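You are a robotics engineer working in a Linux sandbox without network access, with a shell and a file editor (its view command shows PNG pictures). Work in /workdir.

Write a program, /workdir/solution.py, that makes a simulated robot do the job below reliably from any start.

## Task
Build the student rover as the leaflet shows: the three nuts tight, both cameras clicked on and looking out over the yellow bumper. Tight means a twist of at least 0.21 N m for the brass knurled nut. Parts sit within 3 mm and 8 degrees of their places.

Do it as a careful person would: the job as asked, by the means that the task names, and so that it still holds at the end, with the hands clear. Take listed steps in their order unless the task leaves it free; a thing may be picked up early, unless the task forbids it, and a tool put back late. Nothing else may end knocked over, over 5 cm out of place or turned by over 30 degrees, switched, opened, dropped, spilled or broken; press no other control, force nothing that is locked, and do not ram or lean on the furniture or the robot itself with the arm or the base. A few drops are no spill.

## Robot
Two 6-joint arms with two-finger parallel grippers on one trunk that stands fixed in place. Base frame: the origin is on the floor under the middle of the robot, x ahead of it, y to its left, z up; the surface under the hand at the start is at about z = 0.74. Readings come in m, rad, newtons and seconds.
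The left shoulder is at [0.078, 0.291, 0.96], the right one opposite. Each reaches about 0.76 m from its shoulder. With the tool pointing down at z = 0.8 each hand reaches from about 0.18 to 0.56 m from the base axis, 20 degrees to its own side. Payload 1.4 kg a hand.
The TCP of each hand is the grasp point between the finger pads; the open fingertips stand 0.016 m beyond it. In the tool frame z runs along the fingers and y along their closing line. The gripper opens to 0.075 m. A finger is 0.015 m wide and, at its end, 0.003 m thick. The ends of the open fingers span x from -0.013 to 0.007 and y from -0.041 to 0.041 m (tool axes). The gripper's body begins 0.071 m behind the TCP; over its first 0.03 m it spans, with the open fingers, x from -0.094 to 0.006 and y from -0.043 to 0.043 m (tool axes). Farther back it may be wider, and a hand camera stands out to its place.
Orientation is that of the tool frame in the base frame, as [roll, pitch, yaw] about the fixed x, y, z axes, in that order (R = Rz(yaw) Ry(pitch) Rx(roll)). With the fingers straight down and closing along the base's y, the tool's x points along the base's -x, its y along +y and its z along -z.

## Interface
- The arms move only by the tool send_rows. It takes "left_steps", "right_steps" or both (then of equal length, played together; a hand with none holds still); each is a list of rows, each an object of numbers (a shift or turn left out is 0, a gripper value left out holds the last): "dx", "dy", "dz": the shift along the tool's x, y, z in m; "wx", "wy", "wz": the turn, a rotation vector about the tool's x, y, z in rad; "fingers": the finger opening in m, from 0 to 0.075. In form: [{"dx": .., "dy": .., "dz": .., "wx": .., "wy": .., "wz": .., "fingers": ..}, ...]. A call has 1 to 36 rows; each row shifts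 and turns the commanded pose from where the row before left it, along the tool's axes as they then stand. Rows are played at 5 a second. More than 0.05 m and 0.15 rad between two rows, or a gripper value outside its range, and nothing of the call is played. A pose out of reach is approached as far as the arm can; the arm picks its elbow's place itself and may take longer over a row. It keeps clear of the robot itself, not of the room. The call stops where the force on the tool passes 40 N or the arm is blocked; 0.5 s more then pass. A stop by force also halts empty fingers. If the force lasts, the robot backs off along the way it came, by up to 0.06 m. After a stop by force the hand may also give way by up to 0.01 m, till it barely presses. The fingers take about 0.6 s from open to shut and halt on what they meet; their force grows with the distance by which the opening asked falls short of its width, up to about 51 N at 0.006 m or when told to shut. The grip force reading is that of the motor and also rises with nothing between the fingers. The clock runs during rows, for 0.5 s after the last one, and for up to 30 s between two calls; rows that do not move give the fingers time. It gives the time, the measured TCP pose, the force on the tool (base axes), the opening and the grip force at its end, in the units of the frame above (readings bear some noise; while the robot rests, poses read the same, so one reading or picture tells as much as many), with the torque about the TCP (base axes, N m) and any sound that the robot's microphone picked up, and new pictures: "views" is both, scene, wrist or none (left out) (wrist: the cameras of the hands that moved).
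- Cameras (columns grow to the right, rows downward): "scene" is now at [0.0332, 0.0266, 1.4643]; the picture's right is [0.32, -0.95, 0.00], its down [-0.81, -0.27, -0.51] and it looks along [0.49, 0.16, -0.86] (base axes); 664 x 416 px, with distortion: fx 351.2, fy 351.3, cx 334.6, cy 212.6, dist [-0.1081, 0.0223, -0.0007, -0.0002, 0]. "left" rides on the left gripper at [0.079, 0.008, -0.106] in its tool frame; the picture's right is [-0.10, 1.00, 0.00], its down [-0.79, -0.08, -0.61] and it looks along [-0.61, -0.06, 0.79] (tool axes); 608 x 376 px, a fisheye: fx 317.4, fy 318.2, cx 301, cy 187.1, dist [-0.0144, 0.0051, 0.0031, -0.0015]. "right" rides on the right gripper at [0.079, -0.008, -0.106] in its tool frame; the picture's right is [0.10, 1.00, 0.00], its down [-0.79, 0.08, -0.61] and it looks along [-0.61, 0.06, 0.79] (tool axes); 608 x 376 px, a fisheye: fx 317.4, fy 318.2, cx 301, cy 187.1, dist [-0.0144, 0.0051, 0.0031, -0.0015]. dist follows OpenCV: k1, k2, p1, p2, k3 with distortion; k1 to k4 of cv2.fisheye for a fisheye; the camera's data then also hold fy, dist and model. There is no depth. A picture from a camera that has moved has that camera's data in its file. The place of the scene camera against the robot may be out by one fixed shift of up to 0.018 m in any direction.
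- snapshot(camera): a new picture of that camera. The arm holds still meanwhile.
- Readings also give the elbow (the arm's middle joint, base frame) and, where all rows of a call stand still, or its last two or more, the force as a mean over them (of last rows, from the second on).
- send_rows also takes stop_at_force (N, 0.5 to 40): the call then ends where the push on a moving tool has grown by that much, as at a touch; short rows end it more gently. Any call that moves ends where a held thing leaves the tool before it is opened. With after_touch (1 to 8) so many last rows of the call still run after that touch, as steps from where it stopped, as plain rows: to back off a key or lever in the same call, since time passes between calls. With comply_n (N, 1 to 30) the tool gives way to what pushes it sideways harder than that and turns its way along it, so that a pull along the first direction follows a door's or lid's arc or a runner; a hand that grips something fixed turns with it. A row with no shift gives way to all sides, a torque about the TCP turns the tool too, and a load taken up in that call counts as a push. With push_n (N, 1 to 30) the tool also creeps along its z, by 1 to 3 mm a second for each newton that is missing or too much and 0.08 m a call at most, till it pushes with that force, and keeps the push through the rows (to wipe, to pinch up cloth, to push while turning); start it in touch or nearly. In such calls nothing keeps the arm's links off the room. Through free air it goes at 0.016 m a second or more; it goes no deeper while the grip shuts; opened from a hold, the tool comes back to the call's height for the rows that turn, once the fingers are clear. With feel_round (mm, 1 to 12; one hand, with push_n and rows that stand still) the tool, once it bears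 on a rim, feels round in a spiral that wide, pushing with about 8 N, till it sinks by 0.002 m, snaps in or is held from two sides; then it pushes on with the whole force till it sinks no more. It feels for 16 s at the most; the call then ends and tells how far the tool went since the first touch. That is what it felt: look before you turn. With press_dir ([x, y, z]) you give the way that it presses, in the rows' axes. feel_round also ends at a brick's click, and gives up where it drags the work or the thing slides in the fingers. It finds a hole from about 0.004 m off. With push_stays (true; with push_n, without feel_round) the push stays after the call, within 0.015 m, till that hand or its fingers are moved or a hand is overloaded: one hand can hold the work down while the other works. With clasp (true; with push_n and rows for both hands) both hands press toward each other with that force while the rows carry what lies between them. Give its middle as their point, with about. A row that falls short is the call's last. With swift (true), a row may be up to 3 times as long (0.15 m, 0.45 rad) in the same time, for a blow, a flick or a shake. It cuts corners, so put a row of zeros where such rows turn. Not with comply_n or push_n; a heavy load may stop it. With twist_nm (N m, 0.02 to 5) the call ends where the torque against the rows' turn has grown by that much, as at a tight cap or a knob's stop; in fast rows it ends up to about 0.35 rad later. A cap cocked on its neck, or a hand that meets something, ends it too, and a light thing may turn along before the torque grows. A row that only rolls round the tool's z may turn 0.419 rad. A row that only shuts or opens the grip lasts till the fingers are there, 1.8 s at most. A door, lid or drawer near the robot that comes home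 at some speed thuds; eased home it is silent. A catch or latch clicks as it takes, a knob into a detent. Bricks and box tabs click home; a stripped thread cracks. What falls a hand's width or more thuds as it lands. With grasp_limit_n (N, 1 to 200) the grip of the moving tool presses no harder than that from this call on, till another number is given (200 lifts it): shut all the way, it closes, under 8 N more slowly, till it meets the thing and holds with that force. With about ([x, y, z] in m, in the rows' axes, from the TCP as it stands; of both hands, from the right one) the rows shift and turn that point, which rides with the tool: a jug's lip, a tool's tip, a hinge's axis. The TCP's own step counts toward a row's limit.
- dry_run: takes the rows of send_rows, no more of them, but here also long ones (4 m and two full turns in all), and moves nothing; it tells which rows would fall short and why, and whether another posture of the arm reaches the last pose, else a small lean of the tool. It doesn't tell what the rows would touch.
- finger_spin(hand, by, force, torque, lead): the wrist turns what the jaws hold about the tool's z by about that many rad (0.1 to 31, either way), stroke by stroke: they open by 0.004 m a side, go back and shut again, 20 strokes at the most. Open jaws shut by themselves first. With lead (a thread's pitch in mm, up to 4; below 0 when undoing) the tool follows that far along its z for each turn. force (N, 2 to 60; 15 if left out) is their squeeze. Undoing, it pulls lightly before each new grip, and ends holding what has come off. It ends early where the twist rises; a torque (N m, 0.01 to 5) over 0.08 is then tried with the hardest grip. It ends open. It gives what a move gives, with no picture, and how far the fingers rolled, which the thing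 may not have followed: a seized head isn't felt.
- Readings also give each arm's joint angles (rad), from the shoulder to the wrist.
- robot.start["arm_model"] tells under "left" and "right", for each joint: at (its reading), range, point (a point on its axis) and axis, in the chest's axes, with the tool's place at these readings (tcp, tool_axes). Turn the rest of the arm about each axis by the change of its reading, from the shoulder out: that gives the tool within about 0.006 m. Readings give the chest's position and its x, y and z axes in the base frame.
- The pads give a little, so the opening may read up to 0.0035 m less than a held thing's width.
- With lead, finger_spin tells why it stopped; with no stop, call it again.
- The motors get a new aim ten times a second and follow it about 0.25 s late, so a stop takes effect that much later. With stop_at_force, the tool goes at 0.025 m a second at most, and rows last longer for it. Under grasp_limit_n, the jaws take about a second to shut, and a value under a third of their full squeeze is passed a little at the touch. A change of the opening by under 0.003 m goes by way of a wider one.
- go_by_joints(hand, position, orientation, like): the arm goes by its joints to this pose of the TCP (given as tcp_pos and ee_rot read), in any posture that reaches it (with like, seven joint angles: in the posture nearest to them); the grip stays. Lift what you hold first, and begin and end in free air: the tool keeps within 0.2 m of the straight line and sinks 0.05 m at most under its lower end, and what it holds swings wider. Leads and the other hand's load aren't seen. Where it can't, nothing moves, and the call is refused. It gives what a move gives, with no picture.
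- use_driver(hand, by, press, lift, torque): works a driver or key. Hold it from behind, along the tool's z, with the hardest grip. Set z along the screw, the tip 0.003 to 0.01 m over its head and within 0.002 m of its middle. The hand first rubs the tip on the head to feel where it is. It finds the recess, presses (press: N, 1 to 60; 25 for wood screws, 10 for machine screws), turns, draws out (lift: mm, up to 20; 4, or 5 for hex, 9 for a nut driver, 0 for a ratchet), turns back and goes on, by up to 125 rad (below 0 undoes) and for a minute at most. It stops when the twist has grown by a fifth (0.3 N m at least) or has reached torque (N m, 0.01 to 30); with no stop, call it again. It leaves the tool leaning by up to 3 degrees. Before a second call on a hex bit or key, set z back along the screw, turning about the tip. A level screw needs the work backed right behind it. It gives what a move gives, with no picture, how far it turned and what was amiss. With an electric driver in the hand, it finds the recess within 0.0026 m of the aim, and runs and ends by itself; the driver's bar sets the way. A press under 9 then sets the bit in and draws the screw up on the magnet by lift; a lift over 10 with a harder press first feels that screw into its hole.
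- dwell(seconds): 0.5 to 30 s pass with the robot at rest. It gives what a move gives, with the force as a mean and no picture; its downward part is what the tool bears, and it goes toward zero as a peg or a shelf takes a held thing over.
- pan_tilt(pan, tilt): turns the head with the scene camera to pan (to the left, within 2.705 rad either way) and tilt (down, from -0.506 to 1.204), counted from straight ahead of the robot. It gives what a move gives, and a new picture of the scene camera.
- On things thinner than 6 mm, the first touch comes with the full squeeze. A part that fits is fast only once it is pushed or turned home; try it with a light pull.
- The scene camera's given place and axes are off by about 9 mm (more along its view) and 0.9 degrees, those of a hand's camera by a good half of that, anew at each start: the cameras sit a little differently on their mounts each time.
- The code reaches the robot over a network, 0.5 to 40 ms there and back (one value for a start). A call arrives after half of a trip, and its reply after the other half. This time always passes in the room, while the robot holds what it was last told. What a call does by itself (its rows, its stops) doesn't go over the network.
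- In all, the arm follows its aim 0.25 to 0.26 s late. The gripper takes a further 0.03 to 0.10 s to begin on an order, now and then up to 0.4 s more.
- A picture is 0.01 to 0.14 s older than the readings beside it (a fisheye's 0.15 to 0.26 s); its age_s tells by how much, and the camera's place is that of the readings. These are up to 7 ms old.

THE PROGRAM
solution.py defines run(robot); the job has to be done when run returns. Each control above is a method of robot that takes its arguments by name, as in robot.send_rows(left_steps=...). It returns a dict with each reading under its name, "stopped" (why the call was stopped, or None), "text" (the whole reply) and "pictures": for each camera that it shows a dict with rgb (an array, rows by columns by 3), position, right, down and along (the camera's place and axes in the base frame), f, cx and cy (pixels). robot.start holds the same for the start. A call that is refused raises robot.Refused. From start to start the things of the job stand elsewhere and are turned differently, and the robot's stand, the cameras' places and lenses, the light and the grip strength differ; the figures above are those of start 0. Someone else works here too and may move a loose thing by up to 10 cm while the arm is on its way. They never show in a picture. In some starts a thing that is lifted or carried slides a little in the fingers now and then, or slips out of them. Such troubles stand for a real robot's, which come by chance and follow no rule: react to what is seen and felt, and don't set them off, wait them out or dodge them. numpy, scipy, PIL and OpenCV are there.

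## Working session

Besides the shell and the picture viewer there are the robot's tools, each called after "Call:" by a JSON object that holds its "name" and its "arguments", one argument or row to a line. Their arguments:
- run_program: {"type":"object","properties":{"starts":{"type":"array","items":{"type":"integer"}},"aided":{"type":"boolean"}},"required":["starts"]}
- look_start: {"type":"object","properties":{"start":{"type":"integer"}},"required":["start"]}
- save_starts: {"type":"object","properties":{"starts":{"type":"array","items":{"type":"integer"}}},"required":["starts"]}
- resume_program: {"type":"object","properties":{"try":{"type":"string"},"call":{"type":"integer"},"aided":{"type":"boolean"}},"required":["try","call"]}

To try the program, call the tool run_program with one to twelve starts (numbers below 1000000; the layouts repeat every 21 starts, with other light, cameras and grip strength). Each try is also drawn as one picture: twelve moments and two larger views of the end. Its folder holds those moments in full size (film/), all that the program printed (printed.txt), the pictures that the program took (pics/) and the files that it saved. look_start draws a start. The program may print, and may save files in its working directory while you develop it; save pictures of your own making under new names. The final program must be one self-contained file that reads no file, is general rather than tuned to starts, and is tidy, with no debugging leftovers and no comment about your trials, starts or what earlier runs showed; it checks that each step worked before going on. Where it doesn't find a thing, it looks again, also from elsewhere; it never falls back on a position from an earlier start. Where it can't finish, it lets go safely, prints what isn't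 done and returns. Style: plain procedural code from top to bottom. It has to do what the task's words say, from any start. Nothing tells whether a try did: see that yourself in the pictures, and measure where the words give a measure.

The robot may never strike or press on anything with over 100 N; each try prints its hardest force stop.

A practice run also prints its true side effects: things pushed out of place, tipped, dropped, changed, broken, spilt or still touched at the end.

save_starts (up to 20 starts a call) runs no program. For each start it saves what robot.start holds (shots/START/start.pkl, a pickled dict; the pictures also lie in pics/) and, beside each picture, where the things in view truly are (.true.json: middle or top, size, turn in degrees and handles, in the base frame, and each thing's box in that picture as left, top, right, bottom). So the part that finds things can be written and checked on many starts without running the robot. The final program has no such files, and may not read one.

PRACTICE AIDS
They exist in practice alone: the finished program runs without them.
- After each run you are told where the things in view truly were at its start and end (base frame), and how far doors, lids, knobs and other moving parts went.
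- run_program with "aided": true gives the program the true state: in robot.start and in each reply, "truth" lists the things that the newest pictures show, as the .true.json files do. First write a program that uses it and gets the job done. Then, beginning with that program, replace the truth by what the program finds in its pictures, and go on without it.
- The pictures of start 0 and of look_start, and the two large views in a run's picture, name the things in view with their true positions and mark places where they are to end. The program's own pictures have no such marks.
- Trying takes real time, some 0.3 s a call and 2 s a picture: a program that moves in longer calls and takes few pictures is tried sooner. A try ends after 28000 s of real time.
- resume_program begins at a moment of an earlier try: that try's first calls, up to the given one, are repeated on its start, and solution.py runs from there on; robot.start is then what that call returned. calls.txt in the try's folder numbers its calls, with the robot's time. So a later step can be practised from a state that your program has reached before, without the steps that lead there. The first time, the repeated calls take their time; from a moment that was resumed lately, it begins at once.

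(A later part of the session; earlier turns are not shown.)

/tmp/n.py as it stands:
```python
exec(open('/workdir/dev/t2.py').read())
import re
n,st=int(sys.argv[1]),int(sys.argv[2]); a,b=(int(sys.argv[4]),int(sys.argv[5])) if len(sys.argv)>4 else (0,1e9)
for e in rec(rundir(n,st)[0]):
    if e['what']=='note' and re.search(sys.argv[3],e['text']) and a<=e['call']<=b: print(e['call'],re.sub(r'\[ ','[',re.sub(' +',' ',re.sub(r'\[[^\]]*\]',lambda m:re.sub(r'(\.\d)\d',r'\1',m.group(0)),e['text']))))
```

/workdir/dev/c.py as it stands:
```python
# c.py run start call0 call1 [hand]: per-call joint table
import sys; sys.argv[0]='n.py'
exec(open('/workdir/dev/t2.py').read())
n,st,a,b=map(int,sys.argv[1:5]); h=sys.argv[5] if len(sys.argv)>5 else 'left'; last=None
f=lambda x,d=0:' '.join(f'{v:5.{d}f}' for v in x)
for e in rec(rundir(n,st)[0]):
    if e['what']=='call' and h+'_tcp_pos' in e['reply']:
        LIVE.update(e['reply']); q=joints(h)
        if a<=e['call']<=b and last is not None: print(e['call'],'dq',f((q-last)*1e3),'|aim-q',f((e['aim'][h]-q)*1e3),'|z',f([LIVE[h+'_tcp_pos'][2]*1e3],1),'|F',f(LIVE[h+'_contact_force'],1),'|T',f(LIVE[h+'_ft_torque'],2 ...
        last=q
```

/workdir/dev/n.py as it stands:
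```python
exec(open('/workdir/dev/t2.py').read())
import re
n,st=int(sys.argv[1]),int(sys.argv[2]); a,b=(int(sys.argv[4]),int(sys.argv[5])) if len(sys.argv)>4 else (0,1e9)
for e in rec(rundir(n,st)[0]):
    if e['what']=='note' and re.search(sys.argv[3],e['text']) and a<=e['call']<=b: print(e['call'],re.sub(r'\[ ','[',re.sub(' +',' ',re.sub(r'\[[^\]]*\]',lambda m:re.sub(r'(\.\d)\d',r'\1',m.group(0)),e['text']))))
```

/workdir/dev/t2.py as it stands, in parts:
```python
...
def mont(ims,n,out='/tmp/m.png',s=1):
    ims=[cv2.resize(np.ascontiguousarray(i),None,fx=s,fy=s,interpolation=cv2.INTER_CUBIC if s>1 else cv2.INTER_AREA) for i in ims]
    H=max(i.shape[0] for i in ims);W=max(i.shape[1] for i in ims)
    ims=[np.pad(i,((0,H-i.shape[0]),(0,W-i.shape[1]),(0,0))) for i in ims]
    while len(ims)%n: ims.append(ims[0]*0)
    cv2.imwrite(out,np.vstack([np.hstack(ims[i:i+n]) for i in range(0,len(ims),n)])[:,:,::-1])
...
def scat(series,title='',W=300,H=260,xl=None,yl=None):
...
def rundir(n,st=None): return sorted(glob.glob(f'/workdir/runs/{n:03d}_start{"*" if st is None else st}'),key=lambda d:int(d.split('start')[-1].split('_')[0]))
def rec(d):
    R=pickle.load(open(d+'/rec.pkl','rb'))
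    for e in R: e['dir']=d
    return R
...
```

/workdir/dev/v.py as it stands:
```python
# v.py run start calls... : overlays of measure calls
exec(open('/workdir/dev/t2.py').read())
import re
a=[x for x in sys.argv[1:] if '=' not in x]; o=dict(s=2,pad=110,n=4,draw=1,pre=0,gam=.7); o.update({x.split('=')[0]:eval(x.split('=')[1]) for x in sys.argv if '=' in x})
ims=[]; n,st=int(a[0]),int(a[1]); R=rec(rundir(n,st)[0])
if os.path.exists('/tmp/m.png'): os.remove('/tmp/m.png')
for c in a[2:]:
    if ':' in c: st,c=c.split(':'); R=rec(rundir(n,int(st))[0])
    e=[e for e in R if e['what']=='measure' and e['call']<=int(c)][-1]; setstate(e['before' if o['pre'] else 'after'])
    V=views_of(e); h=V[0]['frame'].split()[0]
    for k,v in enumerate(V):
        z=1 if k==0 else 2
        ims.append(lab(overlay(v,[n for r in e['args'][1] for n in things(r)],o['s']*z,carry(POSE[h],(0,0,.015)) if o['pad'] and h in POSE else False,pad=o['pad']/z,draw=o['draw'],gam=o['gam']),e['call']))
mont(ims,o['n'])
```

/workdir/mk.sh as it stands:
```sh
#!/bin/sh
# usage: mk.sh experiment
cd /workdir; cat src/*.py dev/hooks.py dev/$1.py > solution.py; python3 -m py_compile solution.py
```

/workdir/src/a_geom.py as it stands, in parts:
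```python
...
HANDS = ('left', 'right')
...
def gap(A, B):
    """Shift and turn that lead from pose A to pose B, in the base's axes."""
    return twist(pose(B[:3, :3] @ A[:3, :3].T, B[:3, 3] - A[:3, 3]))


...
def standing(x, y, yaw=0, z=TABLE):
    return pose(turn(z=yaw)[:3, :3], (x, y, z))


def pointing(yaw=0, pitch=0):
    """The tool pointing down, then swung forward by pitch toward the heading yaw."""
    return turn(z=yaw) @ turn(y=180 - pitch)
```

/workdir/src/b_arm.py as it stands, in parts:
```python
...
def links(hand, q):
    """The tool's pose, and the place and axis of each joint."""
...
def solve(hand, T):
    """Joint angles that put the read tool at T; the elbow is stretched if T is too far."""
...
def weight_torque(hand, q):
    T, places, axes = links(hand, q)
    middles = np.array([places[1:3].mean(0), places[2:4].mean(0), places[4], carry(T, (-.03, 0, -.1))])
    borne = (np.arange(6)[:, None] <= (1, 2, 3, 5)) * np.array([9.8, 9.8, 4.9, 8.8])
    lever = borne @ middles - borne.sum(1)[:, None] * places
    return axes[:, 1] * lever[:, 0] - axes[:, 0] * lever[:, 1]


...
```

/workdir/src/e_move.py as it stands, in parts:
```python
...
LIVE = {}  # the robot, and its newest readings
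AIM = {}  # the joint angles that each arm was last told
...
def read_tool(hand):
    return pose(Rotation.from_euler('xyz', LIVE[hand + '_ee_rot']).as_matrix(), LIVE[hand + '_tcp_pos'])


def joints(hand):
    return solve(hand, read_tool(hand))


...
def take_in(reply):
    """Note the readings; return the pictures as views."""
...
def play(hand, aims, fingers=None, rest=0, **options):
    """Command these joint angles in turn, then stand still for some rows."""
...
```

```bash
cd /workdir && python3 - <<'E'
exec(open('/workdir/dev/t2.py').read())
for n,cs in ((13,(417,444)),(12,(1,100,415))):
  for e in rec(rundir(n,3)[0]):
    if e['what']=='call' and e['call'] in cs:
        r=e['reply']; print(e['call'],{k:r[k] for k in r if k in('left_tcp_pos','left_ee_rot','chest position','left_ft_torque','left_mean force','left_joint angles','head pan, tilt')},[l for l in r['text'].split('\n') if 'left_tcp' in l or 'chest p' in l])
print(r.keys())
E
python3 dev/v.py 13 3 424 432 442 455 559 s=2.5 pad=70 n=4 draw=0 gam=1; python3 dev/c.py 13 3 417 460
```

```text
417 {'left_tcp_pos': [0.3791, 0.071, 0.7984], 'left_ee_rot': [3.115, 0.457, 2.388], 'left_mean force': [0.32, -0.08, 2.38], 'left_ft_torque': [0.02, 0.05, 0.06], 'left_joint angles': [0.621, 0.449, 0.0, 2.073, 0.162, 1.538, -0.12], 'chest position': [0.0, 0.0001, 0.9599], 'head pan, tilt': [0.349, 0.998]} ['left_tcp_pos: [0.3791, 0.071, 0.7984]', 'chest position: [0.0, 0.0001, 0.9599]']
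1 {'left_tcp_pos': [0.4399, 0.4412, 1.1225], 'left_ee_rot': [3.127, 0.887, -2.799], 'left_ft_torque': [-0.06, 0.12, 0.08], 'left_joint angles': [-0.353, -0.04, 0.0, 1.51, 0.785, 1.574, -0.007], 'chest position': [0.0, 0.0001, 0.9599], 'head pan, tilt': [0.438, 0.946]} ['left_tcp_pos: [0.4399, 0.4412, 1.1225]', 'chest position: [0.0, 0.0001, 0.9599]']
100 {'left_tcp_pos': [0.4369, 0.1601, 0.9553], 'left_ee_rot': [3.093, 0.651, 2.775], 'left_mean force': [4.47, -2.43, 1.27], 'left_ft_torque': [0.02, 0.02, -0.07], 'left_joint angles': [0.377, 0.091, 0.0, 1.92, 0.48, 1.625, 0.009], 'chest position': [0.0, 0.0001, 0.9599], 'head pan, tilt': [0.349, 0.998]} ['left_tcp_pos: [0.4369, 0.1601, 0.9553]', 'chest position: [0.0, 0.0001, 0.9599]']
415 {'left_tcp_pos': [0.495, 0.189, 0.9763], 'left_ee_rot': [-3.136, 0.288, -3.065], 'left_ft_torque': [-0.02, -0.08, -0.05], 'left_joint angles': [0.251, 0.632, 0.0, 0.995, 1.241, 1.658, 0.316], 'chest position': [0.0, 0.0001, 0.9599], 'head pan, tilt': [0.349, 0.998]} ['left_tcp_pos: [0.495, 0.189, 0.9763]', 'chest position: [0.0, 0.0001, 0.9599]']
dict_keys(['stopped', 'text', 'time_s', 'left_tcp_pos', 'left_ee_rot', 'left_contact_force', 'left_ft_torque', 'left_width', 'left_gripper_force', 'left_joint angles', 'left_elbow', 'right_tcp_pos', 'right_ee_rot', 'right_contact_force', 'right_ft_torque', 'right_width', 'right_gripper_force', 'right_joint angles', 'right_elbow', "left joints allow a turn about the tool's z of", 'chest position', 'chest axes', 'head pan, tilt', 'truth'])
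419 dq    -0    42    15   -56    -1   -14 |aim-q   -14    25    11   -22   -15   -21 |z 782.5 |F   0.7   0.4   1.9 |T  0.05  0.10 -0.05 w  74.7 
420 dq    -5   -24   -17   -18    20    -5 |aim-q    -3    22    15     4   -17    -5 |z 797.4 |F   0.6  -0.2   1.1 |T -0.09 -0.02  0.02 w  74.7 
421 dq     1    17    26    28   -15     8 |aim-q    -3     2   -16   -14     2   -11 |z 782.4 |F  -2.0   1.1  -1.4 |T  0.06 -0.01  0.04 w  74.7 
422 dq    -1    -0   -14   -35    -1    -3 |aim-q    -4     0    10     4    -2    -7 |z 788.5 |F   2.0  -1.9   0.1 |T -0.06 -0.07  0.08 w  74.7 
423 dq    -0     0    17    13    -1    -1 |aim-q    -4     4   -12    -4    -2   -10 |z 783.2 |F  -2.7   1.8  -1.0 |T  0.01 -0.01  0.00 w  74.7 
425 dq     6    70   -15   -66     1    16 |aim-q    -3    22   -10   -20    -3    -1 |z 765.3 |F  -3.5   1.9   1.9 |T  0.06  0.05  0.07 w  50.8 
426 dq    -0    -1    13    14     1    -1 |aim-q    -4     1    -8    -8    -4   -12 |z 761.6 |F  -2.1   1.0  -0.7 |T -0.02 -0.04  0.03 w  50.8 
427 dq    -1    -2   -10   -13    10    -1 |aim-q    -1     2     7    -2    -8    -6 |z 765.5 |F   2.6  -3.5   0.0 |T -0.05  0.00  0.04 w  50.8 
428 dq     1     1    -1     3    -4     3 |aim-q    -3     1     3     3    -5    -6 |z 765.0 |F   0.7  -1.4  -0.2 |T -0.05 -0.02  0.08 w  50.8 
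429 dq     0    -1    14     6    -0     3 |aim-q    -3     1    -9    -5    -3   -10 |z 761.7 |F  -1.4   0.0  -1.9 |T  0.00 -0.02 -0.01 w  50.8 
430 dq     0    -0     1    -1     0     0 |aim-q    -2     0     1    -4    -3    -7 |z 761.6 |F  -1.3   0.4  -0.4 |T -0.04 -0.04  0.05 w  29.7 
431 dq     0    -0    -0     1     0     0 |aim-q    -2     0     2    -4    -3    -7 |z 761.7 |F  -1.0  -0.8   0.1 |T -0.04 -0.05  0.05 w  26.5 
433 dq     2  -113   -38   152     1     1 |aim-q    -4   -19   -17     7    -4    -8 |z 803.5 |F  -1.6  -0.7  -3.8 |T -0.04 -0.04  0.03 w  26.5 
434 dq     1    -1    -0     1     0     1 |aim-q    -4   -18   -17     6    -4    -9 |z 803.9 |F   0.4  -0.8  -3.8 |T -0.05 -0.06  0.01 w  26.5 
435 dq   226  -148  -408   598  -194  -421 |aim-q     3    17   -17     9   -12   -22 |z 942.7 |F  -6.4   2.7  -1.8 |T -0.05 -0.02 -0.06 w  26.5 
438 dq     5    -1    28   -34    -1    -7 |aim-q     0     2    20   -23    -2   -20 |z 936.4 |F   1.2  -1.8   1.2 |T  0.04  0.06 -0.07 w  26.5 
439 dq     1     5    -3    -3     2   -12 |aim-q    -3    -3     5    -6    -4    -7 |z 935.3 |F  -0.4  -0.2   0.1 |T -0.01  0.03  0.01 w  26.5 
440 dq     0    -0     0    -0     0     0 |aim-q    -3    -3     5    -6    -4    -7 |z 935.3 |F   0.1  -0.3  -0.1 |T -0.01  0.01  0.03 w  26.5 
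443 dq     0    16     2     1     2     1 |aim-q    -2    39     1    -6    -4    -9 |z 928.6 |F  -6.6   1.6   3.4 |T -0.17 -0.14  0.06 w  26.5 
446 dq   -39   127  -194   267  -226  -734 |aim-q   -11    30   -12    30   -12  -104 |z 928.7 |F  -4.7   6.1  -0.1 |T -0.19  0.08 -0.94 w  26.2 
449 dq   127   -35    59   -78   722  2065 |aim-q    -2    23    -3     9   -10    18 |z 927.8 |F  -5.3   0.6  -0.7 |T -0.02  0.47  0.11 w  26.0 
452 dq    -0    10    -3    12    -1    13 |aim-q    -2    13    -1    -3    -9     4 |z 924.3 |F  -6.8   1.5  -1.6 |T -0.04 -0.02  0.09 w  42.0 
453 dq  -128    35   -65    93  -718 -2153 |aim-q   -10    22   -16    17   -12   -23 |z 926.8 |F  -5.7   4.2  -2.2 |T -0.06 -0.01 -0.05 w  42.0 
456 dq     3     3    -6     3    -0    -2 |aim-q    -5    -3     8    -8    -2    -7 |z 927.2 |F   0.5  -0.3   0.4 |T -0.02  0.08  0.03 w  26.0 
457 dq   125   -46    77  -107   709  2143 |aim-q    -3    18    -6    10    -2    18 |z 926.0 |F  -4.7   0.7   0.3 |T -0.02  0.43  0.12 w  26.2 
460 dq    -0     5    -4    14     1    12 |aim-q    -3    12    -1    -4    -3     6 |z 924.7 |F  -6.4   0.1  -1.7 |T -0.06 -0.01  0.06 w  42.3 
```

View /tmp/m.png

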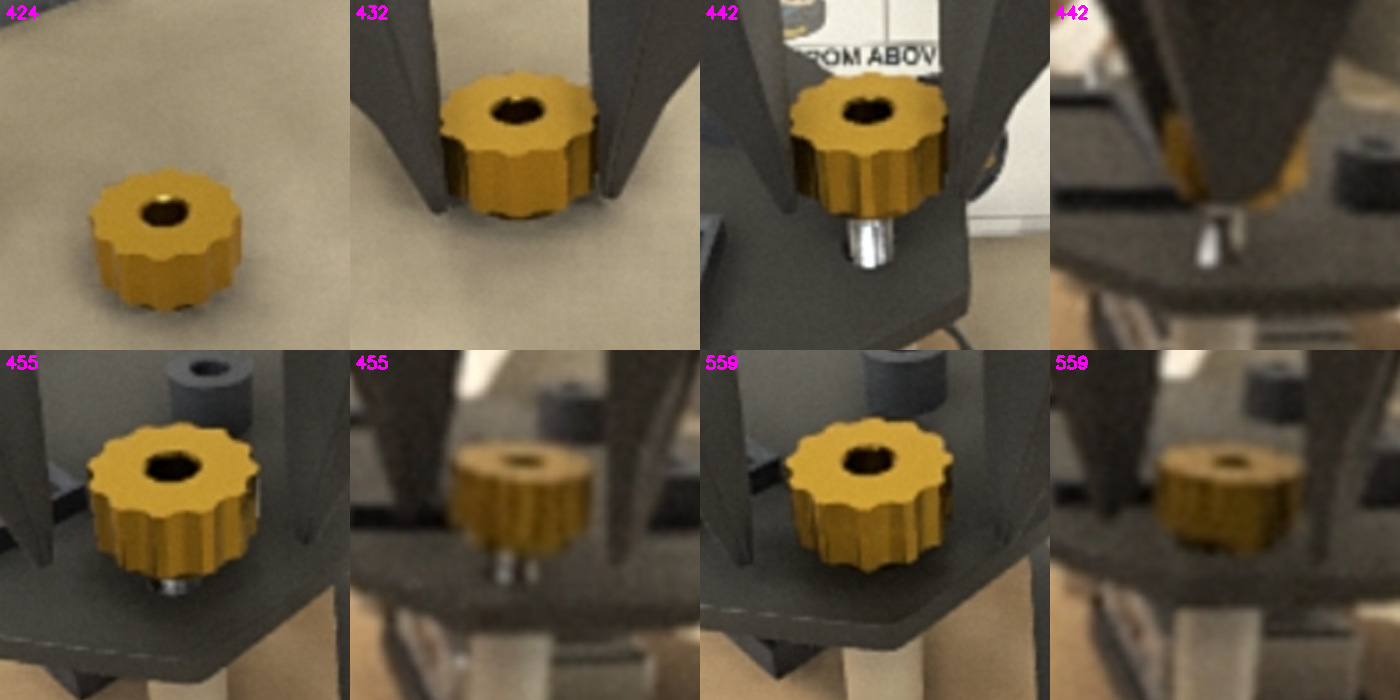

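```bash
cd /workdir && cat dev/e4.py dev/e5.py | cut -c1-200; cat > /tmp/a.py <<'E'
exec(open('/workdir/dev/t2.py').read())
for d in rundir(12)+rundir(13):
    for e in [e for e in rec(d) if e['what']=='check'][-1:]: s=e['state']; print(d[-10:],'L',(s['LEAD']['left']*1e3).round().ravel(),'K',(s['KICK']['left']*1e3).round().ravel())
S=[[] for j in range(6)]
for d in rundir(12):
    R=rec(d); calls={e['call']:e for e in R if e['what']=='call'}; X=[]
    for e in R:
        if e['what']=='trim' and e['args'][0]=='left':
            LIVE.update(e['before']['LIVE']); q=joints('left'); 
            L=[c for c in R if c['what']=='check' and c['call']>=e['call']][0]['state']['LEAD']['left'].mean(0)
            for k in range(e['result']):
                c=calls[e['call']+1+k]; LIVE.update(c['reply']); q2=joints('left'); X.append((c['aim']['left']-q-L,q2-q)); q=q2
    X=np.array(X)*1e3
    for j in range(6): S[j].append((X[:,0,j],X[:,1,j]))
mont([scat(S[j],f'j{j+1}',330,300,(-25,25),(-25,25)) for j in range(6)],3)
E
python3 /tmp/a.py
```

```text
def run(robot):
    begin(robot); t0=time.time()
    L='left';R='right'
    def snap(c,tag):
        r=dict(robot.snapshot(camera=c)); 
        if tag=='first': print(r['text'][:300],r.keys())
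        r={**S['r'],**r}; r['tag']=tag; r['hand']=c; LOG.append(r)
    go(L,T_(ori(0,20),[.38,.2,1.0]))
    go(R,T_(ori(30,40),[.38,-.15,1.06]))
    go(R,T_(ori(85,55),[.36,-.03,1.06]))
    snap(R,'first')
    for yaw,pit,p,w in ((0,20,[.36,.11,1.0],.075),(0,20,[.36,.08,1.0],0),(-30,20,[.36,.1,1.0],.04),(-85,20,[.36,.11,1.0],.04),(-85,60,[.36,.1,1.02],.04),(0,20,[.36,.2,1.0],.04),(0,20,[.36,.3,0.97],.01
        go(L,T_(ori(yaw,pit),p),fingers=w,rest=4); snap(R,'hand')
    go(R,T_(ori(0,30),[.33,-.3,1.0]))
    rng=np.random.default_rng(0)
    for T0 in (T_(ori(-10,25),[.5,.22,.97]),T_(ori(-40,35),[.45,-.02,.88])):
        go(L,T_(T0[:3,:3],[*T0[:2,3],.98]));go(L,T0,tag='servo0')
        q0=ik(L,T0,joints(L))[0]
        seq=[0,0,1,2,3,4,5,6,7,8,8,7,6,5,4,3,2,1,0,-1,-2,-3,-4,-5,-6,-7,-8,-8,8,-8,0]
        for k in seq:
            go(L,fk(L,q0+k*.005*np.array([1,1,1,1,1,1]))[0],tag='servo',rest=0)
        for k in range(30):
            go(L,fk(L,q0+rng.uniform(-.035,.035,6))[0],tag='rand',rest=0)
            if k%5==0: go(L,CMD[L],tag='rand',rest=0)
    print('real',time.time()-t0)
    pickle.dump(LOG,open('log.pkl','wb'))
def run(robot):
    try: run_(robot)
    finally: pickle.dump(LOG,open("log.pkl","wb"))
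def run_(robot):
    begin(robot); t0=time.time()
    L='left'
    def qnow(): return ik(L,pose(L),joints(L))[0]
    def play(qs,tag,**x):
        rows=[]; q0=qnow()
        for q in qs:
            T=fk(L,q)[0]; d=inv(CMD[L])@T; CMD[L]=T
            rows.append(dict(zip(('dx','dy','dz','wx','wy','wz'),map(float,[*d[:3,3],*logr(d[:3,:3])]))))
        t=S['r']['time_s']
        r=S['r']=robot.send_rows(left_steps=rows)
        LOG.append(dict(tag=tag,qs=np.array(qs),q0=q0,q=qnow(),j=joints(L),dt=r['time_s']-t,p=r['left_tcp_pos'],**x))
    rng=np.random.default_rng(int(robot.start['left_tcp_pos'][0]*1e4))
    B=np.array([6,22,16,14,12,11])*1e-3
    T0=T_(ori(-10,25),[.5,.22,.99])
    go(L,T0,tag='x',rest=3)
    for k in range(4): play([ik(L,CMD[L],joints(L))[0]],'still')
    qh=qnow()
    for k in range(90):
        q=qnow(); s=np.where(rng.normal(0,.01,6)>q-qh,1,-1); A=s*B*rng.uniform(.7,2.6,6)
        play([q,q+A,q],'pulse',A=A)
    for k in range(30):
        q=qh+rng.uniform(-.02,.02,6)
        play([q+B*a*np.array([1,1,-1,1,1,1]) for a in (3,-2.7,2.4,-2.2,2,-1.8,1.6,-1.4,1.2,-1,0)],'dither',goal=q)
    for k in range(30):
        q=qh+rng.uniform(-.02,.02,6)
        play([q+B*a*np.array([1,1,-1,1,1,1]) for a in (-3,-3,1.5,1.5,0)],'again',goal=q)
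    print('real',time.time()-t0)
    pickle.dump(LOG,open('log.pkl','wb'))
012_start1 L [  1. -29. -17. -17. -10.  -9.   4.  23.  13.  13.  14.   9.] K [20. 55. 24. 21. 16. 14. 13. 29. 23. 15. 28. 14.]
012_start2 L [ -3. -25. -17. -22.  -8.  -9.   4.  26.  15.  14.  10.   9.] K [20. 52. 45. 22.  9. 11. 16. 36. 19. 17. 34. 11.]
012_start3 L [ -4. -24. -19. -26. -14. -17.  -0.  24.  26.  14.   9.   4.] K [22. 66. 43. 33. 18. 21. 11. 25. 43.  7. 28. 16.]
012_start6 L [ -1. -20. -17. -18. -10.  -9.   3.  24.  12.  13.  10.   8.] K [16. 37. 33. 21. 13. 13. 13. 25. 20. 20. 15. 13.]
013_start3 L [-10. -24.  -1. -22. -11. -19.   1.  14.  23.   4.   8.   3.] K [28. 62. 32. 26. 16. 25. 11. 27. 27.  5. 20. 11.]
```

View /tmp/m.png

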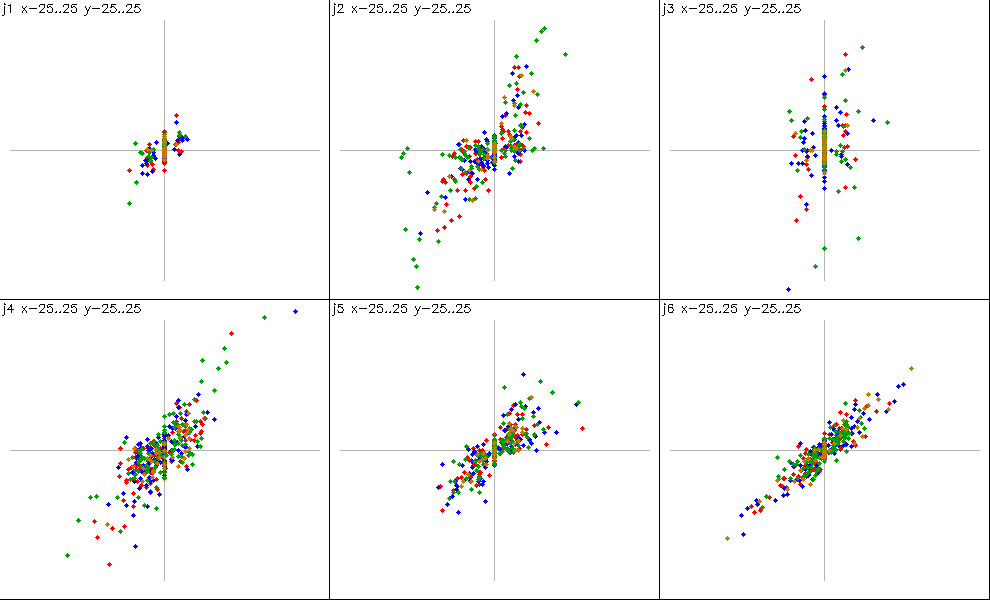

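```bash
cd /workdir && cat > /tmp/a.py <<'E'
exec(open('/workdir/dev/t2.py').read())
S=[[] for j in range(6)]; P=[[] for j in range(6)]; gain = np.array([.6, .8, .7, .5, .45, .5]); ALL=[]
for d in rundir(12):
    R=rec(d); calls={e['call']:e for e in R if e['what']=='call'}; X=[]; Y=[]; K=np.outer((1, 1), (12, 38, 25, 20, 16, 16)) * 1e-3; L=np.outer((-1, 1), (3.5, 18, 14, 14, 12, 12)) * 1e-3
    for e in R:
        if e['what']=='steer' and e['args'][0]=='left' and e['kw'].get('free_air',True):
            LIVE.update(e['before']['LIVE']); last=joints('left'); tr=np.zeros(6)
            for q in e['args'][1]:
                step = np.where(np.abs(q - last) > .002, q - last, 0); last, tr = last + step, np.where(step * tr < 0, step, tr + step)
            LIVE.update(e['after']['LIVE']); q=joints('left'); c=calls[e['call']+1]
            for j in np.flatnonzero(np.abs(tr) > .04): L[int(tr[j] > 0), j] += .25 * np.clip(e['args'][1][-1][j] - q[j], -.012, .012)
            X.append((weight_torque('left',q),np.where(abs(tr)>.04,(c['aim']['left']-q)*1e3,99)))
        if e['what']=='trim' and e['args'][0]=='left':
            LIVE.update(e['before']['LIVE']); q=joints('left'); a0=[c for c in calls.values() if c['call']<=e['call']][-1]['aim']['left']
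            for k in range(e['result']):
                c=calls[e['call']+1+k]; LIVE.update(c['reply']); q2=joints('left'); step=(c['aim']['left']-q-L.mean(0)).round(9); way=(step>0)*1
                A=np.sign(step) * K[way, range(6)] + step / gain+L.mean(0); Y.append((A*1e3,(q2-q)*1e3,weight_torque('left',q),step*1e3,(a0-q)*1e3)); a0=c['aim']['left']
                short = (step - q2 + q) * np.sign(step); K[way, range(6)] += np.clip(.6 * short / gain / (1 + np.abs(step) / .01), -.004, .004); q=q2
    X=np.array(X);Y=np.array(Y); ALL.append(Y)
    for j in range(6): S[j].append((X[:,0,j if j else 1],X[:,1,j])); P[j].append((Y[:,0,j],Y[:,1,j]))
pickle.dump(ALL,open('/tmp/pul.pkl','wb'))
mont([scat(S[j],f'lag j{j+1}',330,300,None,(-40,40)) for j in range(6)]+[scat(P[j],f'pulse j{j+1}',330,300,(-70,70),(-20,20)) for j in range(6)],3)
E
python3 /tmp/a.py
```

```text
(no output)
```

View /tmp/m.png

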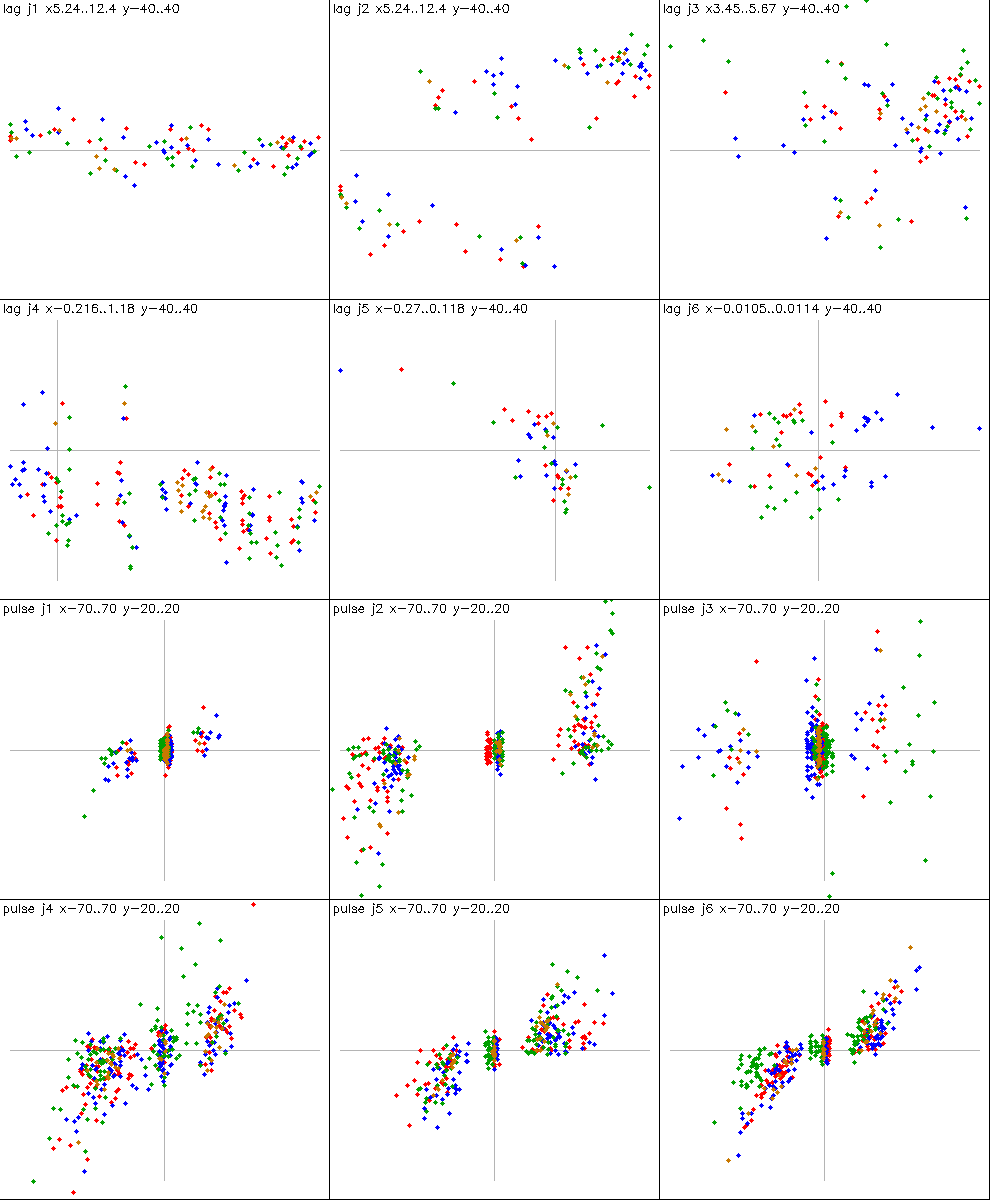

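```bash
cd /workdir && sed -i 's/X.append((weight_torque(.left.,q),/X.append((np.full(6,e["call"]),/; s/+\[scat(P.*\],3)/,3)/' /tmp/a.py && python3 /tmp/a.py; cp /tmp/m.png /tmp/m2.png
cat > dev/x3.py <<'E'
def experiment(robot):
    LIVE['robot']=robot; take_in(robot.start); h='left'
    for k in HANDS: AIM[k]=joints(k)
    print(robot.dry_run(left_steps=[{'dx':0.}]))
    print(robot.dry_run(left_steps=[{'dx':-.5}]))
    print(read_tool(h)[:3,3])
    for p in ((.44,.3,0,1.05),(.44,.3,0,1.05),(.441,.3,0,1.05),(.44,.3,0,1.06),(.44,.2,0,1.0)):
        T=standing(*p)@pointing(0,40)
        try:
            t=LIVE['time_s']; r=robot.go_by_joints(hand=h,position=T[:3,3].tolist(),orientation=Rotation.from_matrix(T[:3,:3]).as_euler('xyz').tolist(),like=LIVE['left_joint angles']); take_in(r); AIM[h]=solve(h,T)
            print(round(LIVE['time_s']-t,1),(AIM[h]-joints(h))*1e3,r['text'].split('time_s')[0],r['text'].split('head pan')[1][20:]); play(h,[],rest=3); print('   ',(AIM[h]-joints(h))*1e3)
        except robot.Refused as e: print('refused',e)
E
./mk.sh x3
```

```text
(no output)
```

Call:
{"name": "run_program", "arguments": {
  "starts": [3],
  "aided": true
}}

```text
start 3: the program ran to its end; ended at 10 s after 12 calls; force stops 0; side effects: none; picture: runs/014_start3/film.png
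truly, at the start (base frame, m): round drive base middle [0.483, 0.229, 0.826], turned -98.0 degrees; blue battery pack middle [0.462, 0.056, 0.755], turned -105.0 degrees; blue battery pack middle [0.441, -0.004, 0.755], turned -91.0 degrees; short black post middle [0.534, 0.02, 0.774], turned -90.0 degrees; long silver post middle [0.586, 0.02, 0.782], turned -90.0 degrees; short black post middle [0.534, -0.03, 0.774], turned -90.0 degrees; long silver post middle [0.586, -0.03, 0.782], turned -90.0 degrees; short black post middle [0.534, -0.08, 0.774], turned -90.0 degrees; long silver post middle [0.586, -0.08, 0.782], turned -90.0 degrees; plywood deck middle [0.354, 0.489, 0.748], turned -88.0 degrees; mini computer middle [0.462, -0.101, 0.754], turned -84.0 degrees; black top deck middle [0.539, 0.475, 0.75], turned -90.0 degrees; mast rod middle [0.534, -0.13, 0.789], turned -90.0 degrees; mast rod middle [0.586, -0.13, 0.789], turned -90.0 degrees; red crossbar middle [0.299, 0.262, 0.751], turned -70.0 degrees; brass knurled nut middle [0.383, 0.068, 0.748], turned 159.0 degrees
truly, at the end (base frame, m): round drive base middle [0.483, 0.229, 0.826], turned -98.0 degrees; blue battery pack middle [0.462, 0.056, 0.755], turned -105.0 degrees; blue battery pack middle [0.441, -0.004, 0.755], turned -91.0 degrees; short black post middle [0.534, 0.02, 0.774], turned -90.0 degrees; long silver post middle [0.586, 0.02, 0.782], turned -90.0 degrees; short black post middle [0.534, -0.03, 0.774], turned -90.0 degrees; long silver post middle [0.586, -0.03, 0.782], turned -90.0 degrees; short black post middle [0.534, -0.08, 0.774], turned -90.0 degrees; long silver post middle [0.586, -0.08, 0.782], turned -90.0 degrees; plywood deck middle [0.354, 0.489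, 0.748], turned -88.0 degrees; mini computer middle [0.462, -0.101, 0.754], turned -84.0 degrees; black top deck middle [0.539, 0.475, 0.75], turned -90.0 degrees; mast rod middle [0.534, -0.13, 0.789], turned -90.0 degrees; mast rod middle [0.586, -0.13, 0.789], turned -90.0 degrees; red crossbar middle [0.299, 0.262, 0.751], turned -70.0 degrees; brass knurled nut middle [0.383, 0.068, 0.748], turned 159.0 degrees
34, 0.066, 0.03], 'yaw': -91.0, 'tilt': 0, 'foot_top_z': [0.74, 0.77]}, {'name': 'short black post', 'centre': [0.534, 0.02, 0.774], 'size': [0.016, 0.016, 0.04], 'yaw': -90.0, 'tilt': 0, 'foot_top_z': [0.754, 0.794]}, {'name': 'long silver post', 'centre': [0.586, 0.02, 0.782], 'size': [0.016, 0.016, 0.055], 'yaw': -90.0, 'tilt': 0, 'foot_top_z': [0.754, 0.809]}, {'name': 'short black post', 'centre': [0.534, -0.03, 0.774], 'size': [0.016, 0.016, 0.04], 'yaw': -90.0, 'tilt': 0, 'foot_top_z': [0.754, 0.794]}, {'name': 'long silver post', 'centre': [0.586, -0.03, 0.782], 'size': [0.016, 0.016, 0.055], 'yaw': -90.0, 'tilt': 0, 'foot_top_z': [0.754, 0.809]}, {'name': 'short black post', 'centre': [0.534, -0.08, 0.774], 'size': [0.016, 0.016, 0.04], 'yaw': -90.0, 'tilt': 0, 'foot_top_z': [0.754, 0.794]}, {'name': 'long silver post', 'centre': [0.586, -0.08, 0.782], 'size': [0.016, 0.016, 0.055], 'yaw': -90.0, 'tilt': 0, 'foot_top_z': [0.754, 0.809]}, {'name': 'plywood deck', 'centre': [0.354, 0.489, 0.748], 'size': [0.188, 0.14, 0.017], 'yaw': -88.0, 'tilt': 0, 'foot_top_z': [0.74, 0.757]}, {'name': 'mini computer', 'centre': [0.462, -0.101, 0.754], 'size': [0.074, 0.048, 0.028], 'yaw': -84.0, 'tilt': 0, 'foot_top_z': [0.74, 0.768]}, {'name': 'black top deck', 'centre': [0.539, 0.475, 0.75], 'size': [0.188, 0.14, 0.02], 'yaw': -90.0, 'tilt': 0, 'foot_top_z': [0.74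, 0.76]}, {'name': 'mast rod', 'centre': [0.534, -0.13, 0.789], 'size': [0.013, 0.013, 0.094], 'yaw': -90.0, 'tilt': 0, 'foot_top_z': [0.742, 0.836]}, {'name': 'mast rod', 'centre': [0.586, -0.13, 0.789], 'size': [0.013, 0.013, 0.094], 'yaw': -90.0, 'tilt': 0, 'foot_top_z': [0.742, 0.836]}, {'name': 'red crossbar', 'centre': [0.299, 0.262, 0.751], 'size': [0.104, 0.02, 0.022], 'yaw': -70.0, 'tilt': 0, 'foot_top_z': [0.74, 0.762]}, {'name': 'brass knurled nut', 'centre': [0.383, 0.068, 0.748], 'size': [0.028, 0.028, 0.016], 'yaw': 159.0, 'tilt': 0, 'foot_top_z': [0.74, 0.756]}], 'pictures': {}}
[0.33 0.21 0.98]
1.0 [  0.62   3.82  22.27 -53.82   4.98  38.57]  6]
    [ -2.17   3.6   17.32 -19.01   1.99  12.56]
0.7 [ -2.17   3.66  16.85 -18.61   1.99  12.56]  6]
    [ -1.62   1.97  19.04 -21.11   2.96  13.77]
0.7 [ -1.44   6.69  13.62 -19.4    1.8   12.37]  6]
    [ -1.44   6.75  13.16 -19.     1.8   12.37]
0.8 [ -1.55   9.18 -16.66  14.39   3.1   13.74]  6]
    [ -1.58   8.11 -14.57  10.36   3.04  13.75]
0.9 [ -1.59   1.68  10.75 -41.14 -38.1  -32.29]  6]
    [  1.02  -0.4   12.98 -19.29 -11.53  -8.36]
```

View /tmp/m2.png

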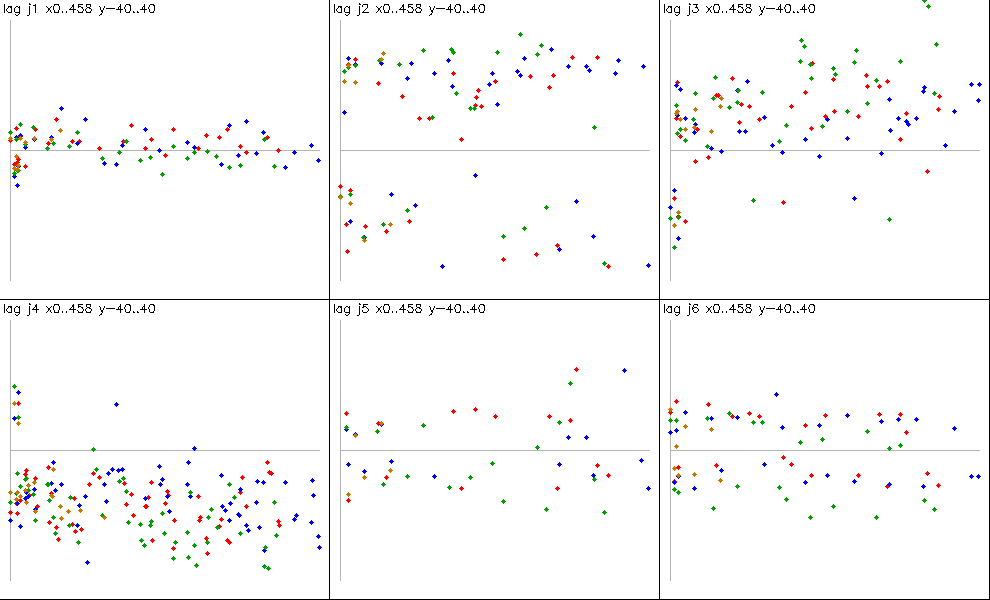

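```bash
cd /workdir && head -2 runs/014_start3/printed.txt | cut -c1-420; cat > /tmp/a.py <<'E'
exec(open('/workdir/dev/t2.py').read())
for d in rundir(8)+rundir(9):
    L=pickle.load(open(d+'/log.pkl','rb')); print(d,set(e['tag'] for e in L))
    for tag in set(e['tag'] for e in L if 'goal' in e):
        X=np.array([e['q']-e['goal'] for e in L if e['tag']==tag])*1e3; P=np.array([gap(links('left',e['goal'])[0],links('left',e['q'])[0]) for e in L if e['tag']==tag])*U
        print(tag,X.mean(0),X.std(0),P.std(0))
S=[[] for j in range(6)]
for d in rundir(8):
    L=[e for e in pickle.load(open(d+'/log.pkl','rb')) if e['tag']=='pulse']
    for j in range(6): S[j].append(([e['A'][j]*1e3 for e in L],[(e['q']-e['q0'])[j]*1e3 for e in L]))
mont([scat(S[j],f'pulse j{j+1}',330,260,(-70,70),(-20,20)) for j in range(6)],3)
E
python3 /tmp/a.py
```

```text
{'stopped': None, 'text': 'every row is in reach', 'every row is in reach': '', 'truth': [{'name': 'round drive base', 'centre': [0.483, 0.229, 0.826], 'size': [0.22, 0.22, 0.171], 'yaw': -98.0, 'tilt': 0, 'foot_top_z': [0.74, 0.911]}, {'name': 'blue battery pack', 'centre': [0.462, 0.056, 0.755], 'size': [0.034, 0.066, 0.03], 'yaw': -105.0, 'tilt': 0, 'foot_top_z': [0.74, 0.77]}, {'name': 'blue battery pack', 'centr
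{'stopped': None, 'text': 'left hand would fall short: row 1 (row 1: joint 4 at its end (1 is at the shoulder); short by 0.399 m and 0.0 rad; no clear posture reaches the last pose from here)', 'left hand would fall short': 'row 1 (row 1: joint 4 at its end (1 is at the shoulder); short by 0.399 m and 0.0 rad; no clear posture reaches the last pose from here)', 'truth': [{'name': 'round drive base', 'centre': [0.483,Traceback (most recent call last):
  File "/tmp/a.py", line 3, in <module>
    L=pickle.load(open(d+'/log.pkl','rb')); print(d,set(e['tag'] for e in L))
                  ~~~~^^^^^^^^^^^^^^^^^^^
FileNotFoundError: [Errno 2] No such file or directory: '/workdir/runs/008_start1/log.pkl'
```

View /tmp/m.png

```text
The path /tmp/m.png does not exist. Please provide a valid path.
```

```bash
cd /workdir && sed -i 's/rundir(8)+rundir(9)/rundir(9)/; s/rundir(8)/rundir(9)/' /tmp/a.py; python3 /tmp/a.py
```

```text
/workdir/runs/009_start1 {'again', 'still', 'pulse', 'dither', 'x'}
again [ 0.74 14.33 -5.65  0.59  0.95  2.13] [2.09 3.82 5.75 3.22 1.58 1.98] [0.87 0.77 0.9  0.08 0.19 0.09]
dither [ 0.97  8.67 -0.72  4.21  3.37  2.01] [1.67 4.07 5.27 3.85 2.39 1.74] [0.81 0.7  1.09 0.15 0.26 0.09]
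/workdir/runs/009_start2 {'again', 'still', 'pulse', 'dither', 'x'}
again [ 1.17  9.56  9.98 -4.72  4.08  2.38] [1.72 3.8  7.31 4.67 1.84 2.1 ] [0.79 0.68 0.93 0.09 0.17 0.09]
dither [ 2.91  3.63  9.1  -1.31  3.55  3.71] [1.83 3.82 5.68 4.28 1.45 2.12] [0.89 0.75 0.9  0.08 0.25 0.11]
```

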